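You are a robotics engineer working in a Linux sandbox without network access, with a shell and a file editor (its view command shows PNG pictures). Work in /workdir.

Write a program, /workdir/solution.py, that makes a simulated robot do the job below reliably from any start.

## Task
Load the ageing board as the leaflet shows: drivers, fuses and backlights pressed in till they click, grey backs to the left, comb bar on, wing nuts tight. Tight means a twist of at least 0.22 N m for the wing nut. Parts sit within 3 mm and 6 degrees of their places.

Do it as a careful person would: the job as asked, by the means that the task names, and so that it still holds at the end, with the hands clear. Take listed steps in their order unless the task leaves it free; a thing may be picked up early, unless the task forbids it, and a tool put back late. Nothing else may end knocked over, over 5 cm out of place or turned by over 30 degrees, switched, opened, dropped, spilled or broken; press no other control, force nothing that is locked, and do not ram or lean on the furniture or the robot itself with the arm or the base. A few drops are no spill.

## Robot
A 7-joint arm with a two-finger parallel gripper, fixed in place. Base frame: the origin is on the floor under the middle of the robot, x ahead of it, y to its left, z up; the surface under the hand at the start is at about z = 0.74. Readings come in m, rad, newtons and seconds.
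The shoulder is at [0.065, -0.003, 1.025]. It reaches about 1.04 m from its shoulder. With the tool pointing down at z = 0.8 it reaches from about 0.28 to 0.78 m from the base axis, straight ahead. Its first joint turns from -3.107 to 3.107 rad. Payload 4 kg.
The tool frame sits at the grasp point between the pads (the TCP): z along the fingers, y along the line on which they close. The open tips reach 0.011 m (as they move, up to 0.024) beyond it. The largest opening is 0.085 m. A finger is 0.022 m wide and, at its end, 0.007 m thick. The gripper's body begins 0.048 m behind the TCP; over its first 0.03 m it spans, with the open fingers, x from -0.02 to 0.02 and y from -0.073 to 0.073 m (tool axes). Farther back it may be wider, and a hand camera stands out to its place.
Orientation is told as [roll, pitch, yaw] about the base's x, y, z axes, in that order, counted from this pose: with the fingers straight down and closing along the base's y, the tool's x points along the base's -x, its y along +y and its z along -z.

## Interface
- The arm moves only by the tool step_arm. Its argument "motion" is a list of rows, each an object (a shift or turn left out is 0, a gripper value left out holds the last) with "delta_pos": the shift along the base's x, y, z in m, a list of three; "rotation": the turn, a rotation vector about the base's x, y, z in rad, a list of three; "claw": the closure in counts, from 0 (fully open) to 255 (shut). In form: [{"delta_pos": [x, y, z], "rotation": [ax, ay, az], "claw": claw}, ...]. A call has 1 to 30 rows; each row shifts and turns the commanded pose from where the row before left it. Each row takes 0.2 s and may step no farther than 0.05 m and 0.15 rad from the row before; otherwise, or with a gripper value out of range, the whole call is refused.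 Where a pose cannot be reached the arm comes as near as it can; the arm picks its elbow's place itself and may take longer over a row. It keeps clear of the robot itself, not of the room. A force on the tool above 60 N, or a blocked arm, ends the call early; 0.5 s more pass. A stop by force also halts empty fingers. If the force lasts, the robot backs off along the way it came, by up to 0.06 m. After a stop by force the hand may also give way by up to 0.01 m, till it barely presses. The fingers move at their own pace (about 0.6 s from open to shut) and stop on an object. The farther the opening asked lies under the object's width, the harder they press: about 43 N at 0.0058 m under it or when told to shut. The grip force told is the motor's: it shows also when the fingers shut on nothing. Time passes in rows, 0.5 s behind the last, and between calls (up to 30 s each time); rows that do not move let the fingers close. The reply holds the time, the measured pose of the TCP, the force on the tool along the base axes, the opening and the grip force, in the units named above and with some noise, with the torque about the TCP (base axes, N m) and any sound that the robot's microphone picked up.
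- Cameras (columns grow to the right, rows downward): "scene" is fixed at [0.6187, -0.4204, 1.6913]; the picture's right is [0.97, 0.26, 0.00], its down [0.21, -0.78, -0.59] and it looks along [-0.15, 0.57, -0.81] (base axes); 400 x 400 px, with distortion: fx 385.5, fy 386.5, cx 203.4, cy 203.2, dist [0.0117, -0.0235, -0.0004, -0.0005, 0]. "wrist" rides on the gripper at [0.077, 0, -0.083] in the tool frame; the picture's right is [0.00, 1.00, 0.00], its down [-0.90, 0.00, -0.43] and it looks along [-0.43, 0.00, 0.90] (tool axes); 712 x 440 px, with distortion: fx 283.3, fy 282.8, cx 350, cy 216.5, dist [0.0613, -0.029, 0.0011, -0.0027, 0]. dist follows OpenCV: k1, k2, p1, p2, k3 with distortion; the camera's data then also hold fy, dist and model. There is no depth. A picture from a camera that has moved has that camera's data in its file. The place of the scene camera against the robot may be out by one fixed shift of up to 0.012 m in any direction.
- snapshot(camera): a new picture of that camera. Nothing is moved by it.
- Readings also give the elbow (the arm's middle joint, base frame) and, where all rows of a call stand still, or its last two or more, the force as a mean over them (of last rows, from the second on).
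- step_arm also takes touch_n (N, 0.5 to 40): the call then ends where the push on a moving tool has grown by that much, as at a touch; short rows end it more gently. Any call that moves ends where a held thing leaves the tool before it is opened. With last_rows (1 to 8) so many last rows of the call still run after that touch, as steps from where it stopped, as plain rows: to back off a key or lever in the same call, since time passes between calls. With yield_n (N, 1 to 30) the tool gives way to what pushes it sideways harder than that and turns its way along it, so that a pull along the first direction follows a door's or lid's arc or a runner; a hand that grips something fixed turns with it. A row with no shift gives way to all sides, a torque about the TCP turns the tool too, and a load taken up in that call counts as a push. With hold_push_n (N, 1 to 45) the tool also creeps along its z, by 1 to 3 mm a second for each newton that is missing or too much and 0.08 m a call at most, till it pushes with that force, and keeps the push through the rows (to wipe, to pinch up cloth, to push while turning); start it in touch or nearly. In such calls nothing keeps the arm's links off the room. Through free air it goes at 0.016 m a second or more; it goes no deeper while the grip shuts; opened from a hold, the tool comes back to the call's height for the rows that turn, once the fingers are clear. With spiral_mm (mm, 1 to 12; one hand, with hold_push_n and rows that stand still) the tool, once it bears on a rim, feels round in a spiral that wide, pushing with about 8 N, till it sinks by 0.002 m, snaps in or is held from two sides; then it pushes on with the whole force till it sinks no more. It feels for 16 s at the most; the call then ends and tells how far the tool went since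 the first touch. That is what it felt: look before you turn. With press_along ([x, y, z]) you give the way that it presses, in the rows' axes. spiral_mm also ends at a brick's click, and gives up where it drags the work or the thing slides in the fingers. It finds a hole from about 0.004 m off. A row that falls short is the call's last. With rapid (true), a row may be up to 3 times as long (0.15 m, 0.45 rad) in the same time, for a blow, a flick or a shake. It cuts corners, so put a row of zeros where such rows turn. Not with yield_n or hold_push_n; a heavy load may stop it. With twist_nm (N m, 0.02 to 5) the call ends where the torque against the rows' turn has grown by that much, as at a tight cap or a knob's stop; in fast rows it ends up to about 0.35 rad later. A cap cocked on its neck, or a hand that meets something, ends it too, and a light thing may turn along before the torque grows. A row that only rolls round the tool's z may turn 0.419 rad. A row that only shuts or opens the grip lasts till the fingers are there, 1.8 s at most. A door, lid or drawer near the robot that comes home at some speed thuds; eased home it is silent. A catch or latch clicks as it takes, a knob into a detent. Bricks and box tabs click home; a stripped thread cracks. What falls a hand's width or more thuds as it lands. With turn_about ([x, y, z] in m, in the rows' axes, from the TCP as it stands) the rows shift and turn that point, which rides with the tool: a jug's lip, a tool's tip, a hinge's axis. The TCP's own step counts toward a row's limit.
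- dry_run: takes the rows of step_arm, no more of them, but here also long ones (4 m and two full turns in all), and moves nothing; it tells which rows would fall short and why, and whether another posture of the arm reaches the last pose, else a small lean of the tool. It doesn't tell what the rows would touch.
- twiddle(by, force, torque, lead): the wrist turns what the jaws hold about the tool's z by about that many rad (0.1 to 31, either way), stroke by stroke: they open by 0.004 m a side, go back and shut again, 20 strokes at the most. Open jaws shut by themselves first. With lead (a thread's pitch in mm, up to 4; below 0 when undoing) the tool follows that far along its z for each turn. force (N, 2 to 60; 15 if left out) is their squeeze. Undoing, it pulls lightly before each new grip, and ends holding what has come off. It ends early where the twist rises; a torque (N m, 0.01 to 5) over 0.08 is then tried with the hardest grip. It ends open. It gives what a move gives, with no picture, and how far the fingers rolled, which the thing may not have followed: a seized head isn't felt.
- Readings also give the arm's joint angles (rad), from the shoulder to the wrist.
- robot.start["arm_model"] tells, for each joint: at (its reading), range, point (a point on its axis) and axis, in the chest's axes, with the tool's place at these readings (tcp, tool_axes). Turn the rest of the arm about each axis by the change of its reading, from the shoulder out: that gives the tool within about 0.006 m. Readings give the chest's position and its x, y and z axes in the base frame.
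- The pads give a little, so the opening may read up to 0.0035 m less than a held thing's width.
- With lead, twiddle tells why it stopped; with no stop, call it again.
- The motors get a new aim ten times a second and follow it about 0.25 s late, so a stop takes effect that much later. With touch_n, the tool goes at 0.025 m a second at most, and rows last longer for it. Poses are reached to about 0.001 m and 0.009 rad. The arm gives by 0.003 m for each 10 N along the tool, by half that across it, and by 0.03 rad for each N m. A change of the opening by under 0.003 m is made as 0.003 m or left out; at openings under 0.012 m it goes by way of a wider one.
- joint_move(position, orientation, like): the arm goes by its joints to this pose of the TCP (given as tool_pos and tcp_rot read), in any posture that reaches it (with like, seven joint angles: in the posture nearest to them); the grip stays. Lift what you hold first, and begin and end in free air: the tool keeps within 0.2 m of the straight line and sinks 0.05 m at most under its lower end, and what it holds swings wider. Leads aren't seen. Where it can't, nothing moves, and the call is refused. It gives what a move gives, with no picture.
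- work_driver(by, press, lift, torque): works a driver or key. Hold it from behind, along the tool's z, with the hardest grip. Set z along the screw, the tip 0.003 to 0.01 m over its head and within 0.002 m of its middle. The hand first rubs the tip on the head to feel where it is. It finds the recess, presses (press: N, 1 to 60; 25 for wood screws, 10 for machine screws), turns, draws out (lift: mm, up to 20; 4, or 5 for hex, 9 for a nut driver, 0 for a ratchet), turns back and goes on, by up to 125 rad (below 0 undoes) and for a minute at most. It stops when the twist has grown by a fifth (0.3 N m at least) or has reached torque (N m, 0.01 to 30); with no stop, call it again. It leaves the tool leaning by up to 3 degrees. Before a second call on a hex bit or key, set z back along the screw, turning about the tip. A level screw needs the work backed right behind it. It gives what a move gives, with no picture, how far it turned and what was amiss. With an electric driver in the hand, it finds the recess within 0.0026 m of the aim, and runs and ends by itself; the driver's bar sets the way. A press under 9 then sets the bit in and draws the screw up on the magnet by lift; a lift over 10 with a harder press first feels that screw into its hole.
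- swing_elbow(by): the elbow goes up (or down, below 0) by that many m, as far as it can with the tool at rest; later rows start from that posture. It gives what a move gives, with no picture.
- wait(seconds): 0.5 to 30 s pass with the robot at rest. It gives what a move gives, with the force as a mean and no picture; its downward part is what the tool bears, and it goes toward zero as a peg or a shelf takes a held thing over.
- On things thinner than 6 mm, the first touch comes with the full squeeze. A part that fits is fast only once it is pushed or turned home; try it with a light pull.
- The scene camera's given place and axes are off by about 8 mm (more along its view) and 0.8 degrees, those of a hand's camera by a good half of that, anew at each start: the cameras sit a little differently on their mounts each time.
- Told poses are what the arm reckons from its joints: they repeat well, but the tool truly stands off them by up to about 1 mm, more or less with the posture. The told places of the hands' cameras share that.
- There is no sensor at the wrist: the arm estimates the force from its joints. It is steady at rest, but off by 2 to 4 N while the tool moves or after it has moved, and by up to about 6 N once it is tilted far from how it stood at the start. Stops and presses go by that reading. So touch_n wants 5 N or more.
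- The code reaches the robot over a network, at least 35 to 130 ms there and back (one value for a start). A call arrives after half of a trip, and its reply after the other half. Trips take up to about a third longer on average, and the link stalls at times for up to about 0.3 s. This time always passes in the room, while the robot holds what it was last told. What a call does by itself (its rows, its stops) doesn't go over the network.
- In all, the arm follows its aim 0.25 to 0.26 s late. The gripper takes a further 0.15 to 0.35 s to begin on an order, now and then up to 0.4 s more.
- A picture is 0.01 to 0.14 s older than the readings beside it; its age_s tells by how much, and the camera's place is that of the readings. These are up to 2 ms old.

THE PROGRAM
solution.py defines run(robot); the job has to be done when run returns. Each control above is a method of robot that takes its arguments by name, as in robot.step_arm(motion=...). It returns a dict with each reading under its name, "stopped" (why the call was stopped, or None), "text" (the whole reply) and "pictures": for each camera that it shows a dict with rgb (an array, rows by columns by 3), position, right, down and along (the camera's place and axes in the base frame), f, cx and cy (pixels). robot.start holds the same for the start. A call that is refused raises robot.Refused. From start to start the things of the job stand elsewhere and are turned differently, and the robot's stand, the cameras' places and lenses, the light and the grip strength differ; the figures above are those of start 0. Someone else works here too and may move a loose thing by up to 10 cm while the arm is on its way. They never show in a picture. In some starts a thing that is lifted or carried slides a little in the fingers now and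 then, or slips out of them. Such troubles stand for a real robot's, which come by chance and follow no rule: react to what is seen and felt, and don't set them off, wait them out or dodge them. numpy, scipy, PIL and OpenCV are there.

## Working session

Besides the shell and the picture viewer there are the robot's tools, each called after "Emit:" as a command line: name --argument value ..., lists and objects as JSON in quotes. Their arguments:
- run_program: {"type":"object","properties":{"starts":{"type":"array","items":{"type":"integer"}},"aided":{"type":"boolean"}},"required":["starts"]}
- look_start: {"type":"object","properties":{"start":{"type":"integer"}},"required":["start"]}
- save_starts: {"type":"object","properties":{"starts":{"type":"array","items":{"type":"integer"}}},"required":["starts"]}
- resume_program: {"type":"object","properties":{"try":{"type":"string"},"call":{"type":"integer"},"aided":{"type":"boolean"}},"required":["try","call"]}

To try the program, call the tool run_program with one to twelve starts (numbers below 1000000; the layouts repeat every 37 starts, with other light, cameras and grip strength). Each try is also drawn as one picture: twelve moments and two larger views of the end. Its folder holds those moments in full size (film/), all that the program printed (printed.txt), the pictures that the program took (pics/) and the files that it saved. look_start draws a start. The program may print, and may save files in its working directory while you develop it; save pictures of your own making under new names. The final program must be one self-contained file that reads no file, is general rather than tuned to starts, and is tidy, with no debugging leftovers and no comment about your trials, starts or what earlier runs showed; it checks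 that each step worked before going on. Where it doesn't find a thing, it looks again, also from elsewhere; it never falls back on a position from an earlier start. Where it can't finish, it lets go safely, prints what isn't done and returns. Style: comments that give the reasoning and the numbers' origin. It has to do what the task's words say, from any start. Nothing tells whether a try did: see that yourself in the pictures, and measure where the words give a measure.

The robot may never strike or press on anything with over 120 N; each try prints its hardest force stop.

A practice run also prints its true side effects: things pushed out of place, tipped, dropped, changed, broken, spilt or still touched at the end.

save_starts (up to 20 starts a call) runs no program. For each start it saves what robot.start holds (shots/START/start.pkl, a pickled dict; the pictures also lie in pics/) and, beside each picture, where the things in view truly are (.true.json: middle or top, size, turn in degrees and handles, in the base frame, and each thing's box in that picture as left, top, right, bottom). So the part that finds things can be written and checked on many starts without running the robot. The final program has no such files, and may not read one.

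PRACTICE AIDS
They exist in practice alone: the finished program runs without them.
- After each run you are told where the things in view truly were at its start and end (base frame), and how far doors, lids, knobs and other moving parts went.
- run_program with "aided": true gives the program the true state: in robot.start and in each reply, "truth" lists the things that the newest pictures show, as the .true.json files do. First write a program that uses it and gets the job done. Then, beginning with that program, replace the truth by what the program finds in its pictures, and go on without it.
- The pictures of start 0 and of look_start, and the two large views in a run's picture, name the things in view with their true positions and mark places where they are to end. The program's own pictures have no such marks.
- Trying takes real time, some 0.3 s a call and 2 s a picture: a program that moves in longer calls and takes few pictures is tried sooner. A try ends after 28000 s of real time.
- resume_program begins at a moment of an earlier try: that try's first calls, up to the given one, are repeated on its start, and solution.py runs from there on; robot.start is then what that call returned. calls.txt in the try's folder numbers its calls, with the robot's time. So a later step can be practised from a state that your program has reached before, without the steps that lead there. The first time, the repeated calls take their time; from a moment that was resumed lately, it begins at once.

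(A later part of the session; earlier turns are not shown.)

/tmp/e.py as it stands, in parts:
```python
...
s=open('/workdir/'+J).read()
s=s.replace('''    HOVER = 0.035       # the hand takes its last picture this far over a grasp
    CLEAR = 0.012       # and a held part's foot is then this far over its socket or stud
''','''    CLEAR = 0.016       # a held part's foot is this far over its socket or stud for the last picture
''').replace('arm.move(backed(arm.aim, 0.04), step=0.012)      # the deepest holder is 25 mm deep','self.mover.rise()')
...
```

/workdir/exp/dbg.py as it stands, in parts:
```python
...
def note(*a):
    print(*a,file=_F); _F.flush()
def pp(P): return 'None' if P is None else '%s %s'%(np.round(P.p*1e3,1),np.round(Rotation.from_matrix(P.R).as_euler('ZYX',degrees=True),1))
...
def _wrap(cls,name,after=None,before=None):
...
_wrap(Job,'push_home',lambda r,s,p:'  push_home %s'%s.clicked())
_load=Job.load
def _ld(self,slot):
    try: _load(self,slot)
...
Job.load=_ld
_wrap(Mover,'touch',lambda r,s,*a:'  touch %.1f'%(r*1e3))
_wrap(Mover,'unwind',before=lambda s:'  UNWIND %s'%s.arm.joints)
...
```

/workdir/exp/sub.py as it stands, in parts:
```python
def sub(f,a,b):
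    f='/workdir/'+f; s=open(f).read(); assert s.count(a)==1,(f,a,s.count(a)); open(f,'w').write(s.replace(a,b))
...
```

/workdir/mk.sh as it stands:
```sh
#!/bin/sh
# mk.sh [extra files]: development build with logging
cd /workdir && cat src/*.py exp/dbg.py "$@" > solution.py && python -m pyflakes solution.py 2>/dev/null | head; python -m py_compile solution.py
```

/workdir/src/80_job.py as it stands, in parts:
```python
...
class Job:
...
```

```bash
cd /workdir && cat src/80_job.py; cat exp/drop.py
```

```text
# ---------------------------------------------------------------- the job

class Job:
    CLEAR = 0.016       # a held part's foot is this far over its socket or stud for the last picture

    def __init__(self, robot):
        self.arm, self.bench = Arm(robot), Bench()
        self.mover = Mover(self.arm, self.bench)
        self.eyes = Eyes(self.mover)
        self.undone = ["the whole job"]
        # The part in the hand, its grasp and its pose in the tool frame; where it and the tool were at first.
        self.part = self.grasp = self.held = self.origin = self.first_tool = None

    # Taking and leaving parts.

    def pick(self, part, grasp):
        arm, kind = self.arm, part.kind
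        for _ in range(2):
            hover = backed(part.pose @ grasp.hand, HOVER)
            # The bar's place along its length shows only at an end, so the camera goes over one.
            aside = hover.shifted(level(hover.x) * 0.075).raised(0.02)
            if kind is BAR and self.mover.possible(aside, hand_boxes(grasp.opening), self.bench.obstacles()):
                hover = aside
            self.mover.go(hover, grasp.opening)
            pose, share = self.eyes.refit(self.eyes.shoot(), part)
            if share < 0.35:
                raise Trouble(f"the {kind.name} is not where it was")
            moved, part.pose = np.linalg.norm(pose(kind.middle) - part.middle), pose
            if moved < 3 * MM:
                break
        tool = part.pose @ grasp.hand
        if span(backed(tool, HOVER).p - arm.aim.p) > 0.01:
            self.mover.go(backed(tool, HOVER))
        arm.move(backed(tool, HOVER - 0.01))
        # For a thin part that lies flat every tenth of a mm counts, so the tips go down till they touch.
        gap = hand_boxes(grasp.opening)[:8].at(tool).corners()[..., 2].min() - self.bench.under(part.middle)[2]
        further = gap + 2 * MM if gap < 3 * MM and grasp.depth < 6 * MM else 0
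        if arm.lower(tool.p[2] - further, 7 if further else 12, rising(tool)) > further + 2.5 * MM:
            raise Trouble(f"something keeps the fingers off the {kind.name}")
        arm.grip(0)
        # Closing centres the part between the pads and squares it to them.
        held = arm.pose.inv() @ part.pose
        centre = held(grasp.hand([0, 0, tip_reach(grasp.width)]))
        held = held.turned(turn_onto(held.R @ grasp.axis, EY), centre).shifted(-EY * centre[1])
        self.part, self.grasp, self.held, self.origin, self.first_tool = part, grasp, held, part.pose, arm.pose
        part.doubt(part.pose)
        self.check_grip()
        self.mover.rise()
        self.check_grip()

    def check_grip(self):
        if abs(self.arm.width - self.grasp.width) > min(2.5 * MM, self.grasp.width / 2):
            raise Trouble(f"the {self.part.kind.name} is not in the fingers as it should be")

    def carry(self, pose):
        """Brings the held part to the pose."""
        self.mover.go(pose @ self.held.inv(), load=self.part.kind.boxes.at(self.held).grown(2 * MM))
        self.check_grip()

    def let_go(self, pose):
        """Opens the fingers and lifts them off the part, which is now at the pose."""
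        self.arm.ease_off()
        self.arm.grip(self.grasp.opening)
        self.part.pose, self.part = pose, None
        self.mover.rise()

    def sink(self, tool, slack):
        """Lowers the held part till it rests. Where it catches more than `slack` over the tool's pose,
        on a holder's rim, a stud's top or the shoulder under its thread, it feels round for the hole."""
        above = np.inf
        while True:
            before, above = above, self.arm.lower(tool.p[2] - 7 * MM, 7) - 7 * MM
            self.check_grip()
            if above < slack or above > before - 2 * MM:
                return above < slack
            self.arm.press(10, spiral_mm=3)

    def check_hold(self, pressed=False):
        """Takes a picture, and reads from it how the part now sits in the hand."""
        view, before = self.eyes.shoot(), self.held
        self.held = self.eyes.in_hand(view, self.part.kind, before, self.first_tool, pressed)
        if self.held.y @ before.y < 0:
            self.origin = self.origin @ EITHER_WAY[1]
            raise Trouble(f"the {self.part.kind.name} faces the other way")
        return view

    def set_down(self, pose):
        """Puts the held part down at the pose, by feel. A holder's mouth can be 25 mm above that.
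        A part that has sunk into a holder is placed by it; any other has to be looked at again."""
        part = self.part
        self.carry(pose.raised(0.04))
        self.check_hold()
        tool = pose @ self.held.inv()
        self.arm.move(tool.raised(0.032))
        sunk = self.sink(tool, 4 * MM)
        self.let_go(pose)
        part.measured = False
        if not (sunk and any(np.allclose(pose.p, holder.p) for holder in self.bench.empty_holders(part))):
            part.doubt(pose)

    def drag(self, part, tool, shift):
        """Draws a part along under the shut finger tips, whose rubber holds better than the tops do."""
        self.mover.lower_tips(tool, 10 * MM)
        part.doubt(part.pose.shifted(shift))
        self.arm.push(7)
        if self.arm.rows(self.arm.path([self.arm.aim.shifted(shift)], 5 * MM), touch_n=18):
            self.arm.aim = self.arm.pose
        self.mover.rise()

    def recover(self, part):
        """Frees the hand after a trouble. A part that it still holds goes back where it came from."""
        arm, bench = self.arm, self.bench
        arm.ease_off()
        if self.part:
            arm.grip(0)
            now = arm.pose @ self.held
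            lifted = np.linalg.norm(now.p - self.origin.p) > 5 * MM
            if lifted and arm.width > 1.5 * MM:
                self.grasp = self.grasp._replace(width=arm.width, opening=max(self.grasp.opening, arm.width + 6 * MM))
                return self.set_down(self.origin)
            part.doubt(part.kind.resting(now.R, bench.under(now(part.kind.middle))) if lifted else self.origin)
            self.part = None
            arm.grip(max(self.grasp.opening, arm.width + 6 * MM))
        elif part.pose:
            part.doubt(part.pose)
        self.mover.rise()

    # Fitting parts.

    def line_up(self, slot, home, pressed):
        """Holds the part just over its slot, by a picture of both. Returns the tool's pose for the
        part's being home."""
        self.carry(home.raised(slot.depth + self.CLEAR))
        view = self.check_hold(pressed)
        board = self.eyes.board_near(view, slot, slot.kind.boxes.at(self.arm.pose @ self.held))
        tool = board @ self.bench.board.inv() @ home @ self.held.inv()
        self.arm.move(tool.raised(slot.depth + self.CLEAR / 2))
        return tool

    def enter(self, tool, slot):
        """Lowers the part into its socket or onto its stud; if it lands on the rim, it feels round.
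        Returns whether it got past the rim."""
        arm, rim = self.arm, tool.p[2] + slot.depth - 0.8 * MM
        arm.lower(max(tool.p[2], rim - 9 * MM), 8)
        self.check_grip()
        if arm.pose.p[2] > rim:
            arm.press(12, spiral_mm=3)
        return arm.pose.p[2] < rim

    def plug(self, tool, slot):
        """Pushes harder step by step till the part clicks. Before the last steps it feels round, in case
        the part stands on the rim after all. Returns whether the part is in its socket, clicked or not."""
        self.enter(tool, slot)
        for force in (20, 28, 35, None, 25, 35):
            self.check_grip()
            if force:
                self.arm.push(force)
            else:
                self.arm.ease_off()
                self.arm.press(12, spiral_mm=3)
            if self.clicked():
                return True
            off = self.arm.pose.p - tool.p
            if span(off) > 4 * MM or off[2] < -4 * MM:      # beside the socket, or the part turns in the grip
                return False
        return off[2] < slot.depth - 0.8 * MM

    def clicked(self):
        return "snap" in self.arm.sounds or "click" in self.arm.sounds

    def push_home(self, part):
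        """Above 36 N a part slides in the grip, so a stiffer one is pushed with the shut finger tips.
        They go on pushing only while they stay on its top."""
        arm, top = self.arm, part.pose @ flat_pose(UP * part.kind.corners[:, 2].max())
        self.mover.touch(top, 8 * MM, part)
        for force in (20, 30, 38, 45, 51):      # a fit takes up to 45 N, and the reading may be 6 N too high
            arm.push(force)
            off = arm.pose.p - top.p - UP * tip_reach(0)
            if self.clicked() or span(off) > 4 * MM or off[2] < -1.5 * MM:
                break
        arm.ease_off()
        self.mover.rise()

    def slide_on(self, tool, slot):
        """A tube or the bar goes down the studs till it rests."""
        if not self.sink(tool, 12 * MM):     # the part may have slid in the grip by 6 mm, and the bar catch 5 mm up
            return False
        if slot.kind is BAR:
            # One end may still sit on a stud's shoulder, 3 mm high; a wiggle under a light push frees it.
            wiggle = [self.arm.aim.nudged([*mm(1.5 * np.sin(t), 1.5 * np.sin(1.5 * t), 0), 0, 0, 0.012 * np.sin(2.5 * t)])
                      for t in np.linspace(0, 4 * np.pi, 29)[1:]]
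            self.arm.press(5, self.arm.path(wiggle))
            self.arm.press(10)
        return True

    def start_thread(self, tool, slot):
        """Gives the nut its first turn as it is held, with a light push, as far as the wrist goes."""
        if not self.enter(tool, slot):
            return False
        self.arm.press(6, self.arm.roll_rows(min(-2.6 - self.arm.joints[6], 0), 0.14))
        return True

    def run_down(self, nut, home):
        """Screws the nut down in half turns till it is tight. The pads take its 16 mm hub, with the
        wings between them so that it cannot slip; opened to 48 mm they pass round the wings."""
        arm, hub, wide = self.arm, 16 * MM, 48 * MM
        last = bearing(home.p) - 60 * DEG       # the hand's yaw at the end of each stroke
        height, stroke = nut.pose.p[2] - home.p[2], (bearing(nut.pose.x) - last - 0.1) % np.pi + 0.1
        for count in range(24):     # about 12 are needed
            height -= PITCH * stroke / (2 * np.pi)
            tool = Pose(home.p + UP * (max(height, 0) + 3.5 * MM + tip_reach(hub)), hand_axes(heading(last + stroke)))
            if count:
                arm.roll(np.pi, 0.4)
            else:
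                self.mover.go(tool.raised(0.025), wide)
            arm.move(tool, step=0.015)
            arm.grip(0)
            try:
                if abs(arm.width - hub) > 3 * MM:
                    raise Trouble("the wing nut is not on its stud")
                while (left := wrap(stance(arm.aim)[0] - last - 1) + 1) > 0.05:
                    if arm.roll(-left, twist_nm=0.3) and self.tighten():
                        return
            finally:
                arm.grip(wide)
            stroke = wrap(stance(arm.aim)[0] - last) + np.pi
        raise Trouble("the wing nut does not get tight")

    def tighten(self):
        """Turns on in small steps and reads the twist at rest after each. A reading is off by up to
        0.15 N m, so the mean of three has to reach twice the 0.22 N m that count as tight."""
        arm, twists = self.arm, []
        for _ in range(25):
            arm.rows(arm.roll_rows(-0.04, 0.05) + [arm.STILL] * 2)
            twists.append(arm.reply["wrist_torque"][2])
            if sum(twists[-3:]) / 3 > 2 * 0.22:
                return True
            if len(twists) >= 5 and sum(twists[-3:]) / 3 < 0.2:     # the stop was only noise
                break
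        return False

    def insert(self, slot, home):
        """Gets the held part into its socket or onto its stud, and lets go of it."""
        arm = self.arm
        method = {TUBE: self.slide_on, BAR: self.slide_on, NUT: self.start_thread}.get(slot.kind, self.plug)
        for tries in range(3):
            tool = self.line_up(slot, home, tries > 0)
            if method(tool, slot):
                now = arm.pose @ self.held
                return self.let_go(Pose([*home.p[:2], now.p[2]], now.R) if slot.kind is NUT else home)
            arm.ease_off()
            arm.move(arm.aim.raised(tool.p[2] + slot.depth + self.CLEAR - arm.aim.p[2]), step=0.01)
        raise Trouble(f"the {slot.name} does not go in")

    def is_down(self, part, home):
        """Whether a part in its slot needs no more pushing. A shoulder or a backlight can hold an
        end of the bar up by 3 to 5 mm, which a touch beside each stud shows."""
        if part.kind is not BAR:
            return self.clicked() or not part.kind.clicks
        heights = []
        for x in STUDS:
            heights.append(self.mover.touch(home @ flat_pose(mm(0.8 * x, 0, 14)), 8 * MM, part))
            self.mover.rise()
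        return np.abs(heights).max() < 1.6 * MM

    def secure(self, part, slot, home):
        """Sees to it that a part in its slot is tight or all the way down, and is still there with the hand off it."""
        if part.kind is NUT:
            self.run_down(part, home)
            return self.mover.rise()
        if part.kind.clicks and not self.clicked():
            self.push_home(part)
        if not self.is_down(part, home):
            raise Trouble(f"the {slot.name} is not all the way down")
        if not self.eyes.confirm(part):
            raise Trouble(f"the {slot.name} has not stayed in its place")

    def advance(self, part, slot, chance, stir):
        """Takes the part one step on its way to the slot. Returns whether it is there now."""
        home = self.bench.board @ slot.pose
        off = part.middle - home(part.kind.middle)
        inside = span(off) < 3 * MM and part.pose.tilt < 6 * DEG and off[2] < (slot.depth if part.kind is NUT else 3 * MM)
        if not (inside and self.is_down(part, home)):
            planner = Planner(self.mover, part, home)
            step = planner.plan(chance)
            if (stir or step is None) and (drag := planner.drag()):
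                self.drag(part, *drag)
                return False
            if step is None:
                raise Trouble(f"the {slot.name} cannot be gripped where it lies")
            grasp, goal = step
            self.arm.sounds = ""
            self.pick(part, grasp)
            if not np.allclose(goal.p, home.p):
                self.set_down(goal)
                return False
            self.insert(slot, goal)
        self.secure(part, slot, home)
        return True

    def load(self, slot):
        """Brings a part of the right kind and colour to the slot, starting afresh after each trouble.
        Returns whether that worked."""
        spare = [p for p in self.bench.parts if (p.kind, p.colour, p.fitted) == (slot.kind, slot.colour, False)]
        if not spare:
            raise Trouble(f"there is no part for the {slot.name}")
        part, troubles, upset = min(spare, key=lambda p: (p.given_up, p.pose is None)), 0, False
        self.arm.sounds = ""
        for _ in range(30):
            try:
                stir = upset and troubles % 3 == 0      # a part that gives much trouble is shifted first
                if upset:
                    self.recover(part)
                upset = False
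                if troubles > 7 or part.pose is None and not self.eyes.find(part):
                    break
                if self.advance(part, slot, 0.5 * troubles, stir):
                    part.fitted = True
                    self.undone.remove(slot.name)
                    return True
            except Trouble as trouble:
                print(f"At the {slot.name}: {trouble}.")
                troubles, upset = troubles + 1, True
        if upset:
            self.recover(part)
        part.given_up += 1
        return False

    def work(self):
        self.eyes.survey()
        slots = leaflet_steps(self.bench.zone_colours)
        self.undone = [slot.name for slot in slots]
        for part in self.bench.parts:
            if part.pose is None:
                self.eyes.find(part)
        for kind, waiting in itertools.groupby(slots, key=lambda slot: slot.kind):
            # A part that has fallen in among its like may come free only when they are gone.
            for _ in range(2):
                waiting = [slot for slot in waiting if not self.load(slot)]
            if waiting:
                raise Trouble(f"the {waiting[0].name} could not be fitted")

    def finish(self):
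        """Puts back whatever is still held, and takes the hand up out of the way."""
        if self.part:
            self.recover(self.part)
        self.arm.move(self.arm.aim.raised(max(0, self.bench.table + 0.25 - self.arm.aim.p[2])))


def run(robot):
    job = Job(robot)
    for step in (job.work, job.finish):
        try:
            step()
        except Trouble as trouble:
            print(f"Stopped: {trouble}.")
    print("Not done: " + ", ".join(job.undone) if job.undone else "The board is loaded.")
# drop harness: lets go of the held part at a random moment, once in a slot
_DP=dict(driver=0.3,fuse=0.6,backlight=0.5,tube=0.6,bar=0.5,nut=0.5); _DS={'mode':None}
_rng=np.random.default_rng(int(time.time()*1000)%100000)
_ld2=Job.load
def _ld3(self,slot):
    _DS['mode']=_rng.choice(['lift','carry','carry']) if _rng.random()<_DP[slot.kind.name.split()[-1]] else None
    _DS['left']=None
    return _ld2(self,slot)
Job.load=_ld3
def _let(arm,rows):
    j=JOB[0]; rows=[dict(r) for r in rows]; k=max(0,len(rows)-3); rows[k]['claw']=arm.claw(max(arm.width+8*MM,14*MM))
    _rows(arm,rows+[arm.STILL]); note('  DROP %s at %s'%(_DS['mode'],((arm.pose@j.held).p*1e3).round())); _DS['mode']=None
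    return 'harness: the held thing left the tool'
_rows=Arm.rows
def _rows2(self,rows,**o):
    j=JOB[0]
    if j.part and _DS['mode'] and not o:
        moving=[r for r in rows if np.any(r.get('delta_pos',0))]
        if _DS['mode']=='lift' and len(moving)>1: return _let(self,moving+[self.STILL]*2)
        if _DS['mode']=='carry' and moving:
            if _DS['left'] is None: _DS['left']=int(_rng.integers(5,16))
            if _DS['left']<=len(moving): return _let(self,moving[:_DS['left']])
            _DS['left']-=len(moving)
    elif j.part and o: _DS['mode']=None
    return _rows(self,rows,**o)
Arm.rows=_rows2
```

```bash
cd /workdir && cat exp/sub.py exp/res.py && python - <<'E'
exec(open('exp/sub.py').read())
t=open('exp/dbg.py').read()
a=t.index("_load=Job.load\n"); b=t.index("_wrap(Mover,'touch'")
t=t[:a]+'''_wrap(Job,'load',lambda r,s,slot:'  loaded' if r else 'FAILED %s'%slot.name)
_wrap(Planner,'drag',lambda r,s:'  drag %s'%(r and (pp(r[0]),(r[1]*1e3).round())))
_wrap(Job,'drag')
_wrap(Bench,'enter',lambda r,s,p,pose:'  ENTER %s %s %s'%(p.colour,p.kind.name,pp(pose)))
_wrap(Arm,'push',lambda r,s,f:'  push %d F=%s %s'%(f,s.force,'CLICK' if 'snap' in s.sounds else ''))
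_print=print
def print(*a):
    note('PRINT',*a)
    if not a[0].startswith('At the'): _print(*a)
'''+t[b:]
open('exp/dbg.py','w').write(t)
E
./mk.sh && cat exp/t26.py | head -40
```

```text
def sub(f,a,b):
    f='/workdir/'+f; s=open(f).read(); assert s.count(a)==1,(f,a,s.count(a)); open(f,'w').write(s.replace(a,b))
def between(f,a,z,b):
    f='/workdir/'+f; s=open(f).read(); assert s.count(a)==1,(f,a,s.count(a)); i=s.index(a); k=s.index(z,i) if z else len(s); open(f,'w').write(s[:i]+b+s[k:])
# resume support: RES=(run, picture number of the state)
def _ps(o): return None if o is None else Pose(o[1],o[2])
def restore(robot,run,n):
    e=[e for e in pickle.load(open(f'/workdir/runs/{run}/log.pkl','rb')) if e['n']<=n][-1]
    st=pickle.load(open('/workdir/shots/%d/start.pkl'%(int(run.split('start')[1])%37),'rb'))
    K=Kinematics(st); Kinematics.__init__=lambda s,x:s.__dict__.update(K.__dict__)
    j=Job(robot); b=j.bench
    b.board,b.plate,b.rack,b.leaflet=map(_ps,e['fix']); b.table=e['table']; b.rim=e['rim']; b.zone_colours=e['zones']
    b.specks,b.speck_colours=e['specks'][0].astype(float),e['specks'][1].astype(int)
    KINDS={k.name:k for k in (DRIVER,FUSE,CARD,TUBE,BAR,NUT)}
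    for name,col,pose,f in e['parts']:
        p=Part(KINDS[name],col,_ps(pose)); p.fitted=f; p.measured=f or p.kind in (DRIVER,BAR,NUT); b.parts.append(p)
    j.eyes.mount=_ps(e['mount']); j.eyes.gain=e['gain']; j.undone=[]
    if e['held']: j.held=_ps(e['held'][1])
    return j
# plans for every kind and rest on a free spot
exec(open('/workdir/exp/dev.py').read())
HOME=[0]
def show(r,p):
    if not r: return None
    g,end=r; ish=np.linalg.norm(end.p-HOME[0].p)<1e-6; a=p.pose@g.hand; b=end@g.hand
    return 'w=%.0f/%.0f d=%.1f yaw %.0f lean %.0f roll %.0f -> %s yaw %.0f lean %.0f tilt %.0f'%(g.width*1e3,g.opening*1e3,g.depth*1e3,wrap(stance(a)[0]-bearing(a.p))/DEG,stance(a)[1]/DEG,np.arcsin(a.y[2])/DEG,'HOME' if ish else 'stage',wrap(stance(b)[0]-bearing(b.p))/DEG,stance(b)[1]/DEG,end.tilt/DEG)
def setup(run,k):
    """the bench with slots 0..k-1 filled"""
    n=[int(l.split('#')[1].split()[0]) for l in open(f'/workdir/runs/{run}/log.txt').read().split('== white driver')[1].split('\n') if 'picture' in l][0]
    j=state(run,n); b=j.bench; slots=leaflet_steps(b.zone_colours)
    for s in slots[:k+1]:
        p=[p for p in b.parts if (p.kind,p.colour,p.fitted)==(s.kind,s.colour,False)][0]
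        if s is not slots[k]: p.pose=b.board@s.pose; p.fitted=True
    return j,p,slots[k]
def chain(j,p,slot):
    out=[]; b=j.bench; HOME[0]=b.board@slot.pose
    for _ in range(5):
        t=time.time(); r=Planner(j.mover,p,b.board@slot.pose).plan(0); out.append('%s (%.0fs)'%(show(r,p),time.time()-t))
        if not r or 'HOME' in out[-1]: break
        R=r[1].R
        if p.kind is NUT and r[1].tilt<0.5: R=turn(UP*bearing(r[1].x))
        p.pose=r[1] if p.kind is FUSE and r[1].tilt<0.1 else p.kind.resting(R,b.under(r[1](p.kind.middle)))
    return out
if __name__=='__main__':
  rng=np.random.default_rng(int(sys.argv[2]))
  run=sys.argv[1]
  for k,rests in ((1,DRIVER.rests),(4,FUSE.rests),(10,CARD.rests),(15,TUBE.rests[1:]),(18,NUT.rests+[turn(EX*95*DEG)@turn(UP*20*DEG)])):
    for i,R in enumerate(rests):
        j,p,slot=setup(run,k); b=j.bench
        if p.pose is None: p.pose=Pose([.5,0,.74])
        spot=b.free_spots(p)[0]; p.pose=p.kind.resting(turn(UP*rng.uniform(0,6.28))@R,spot)
        print(p.kind.name,i,' | '.join(chain(j,p,slot)))
```

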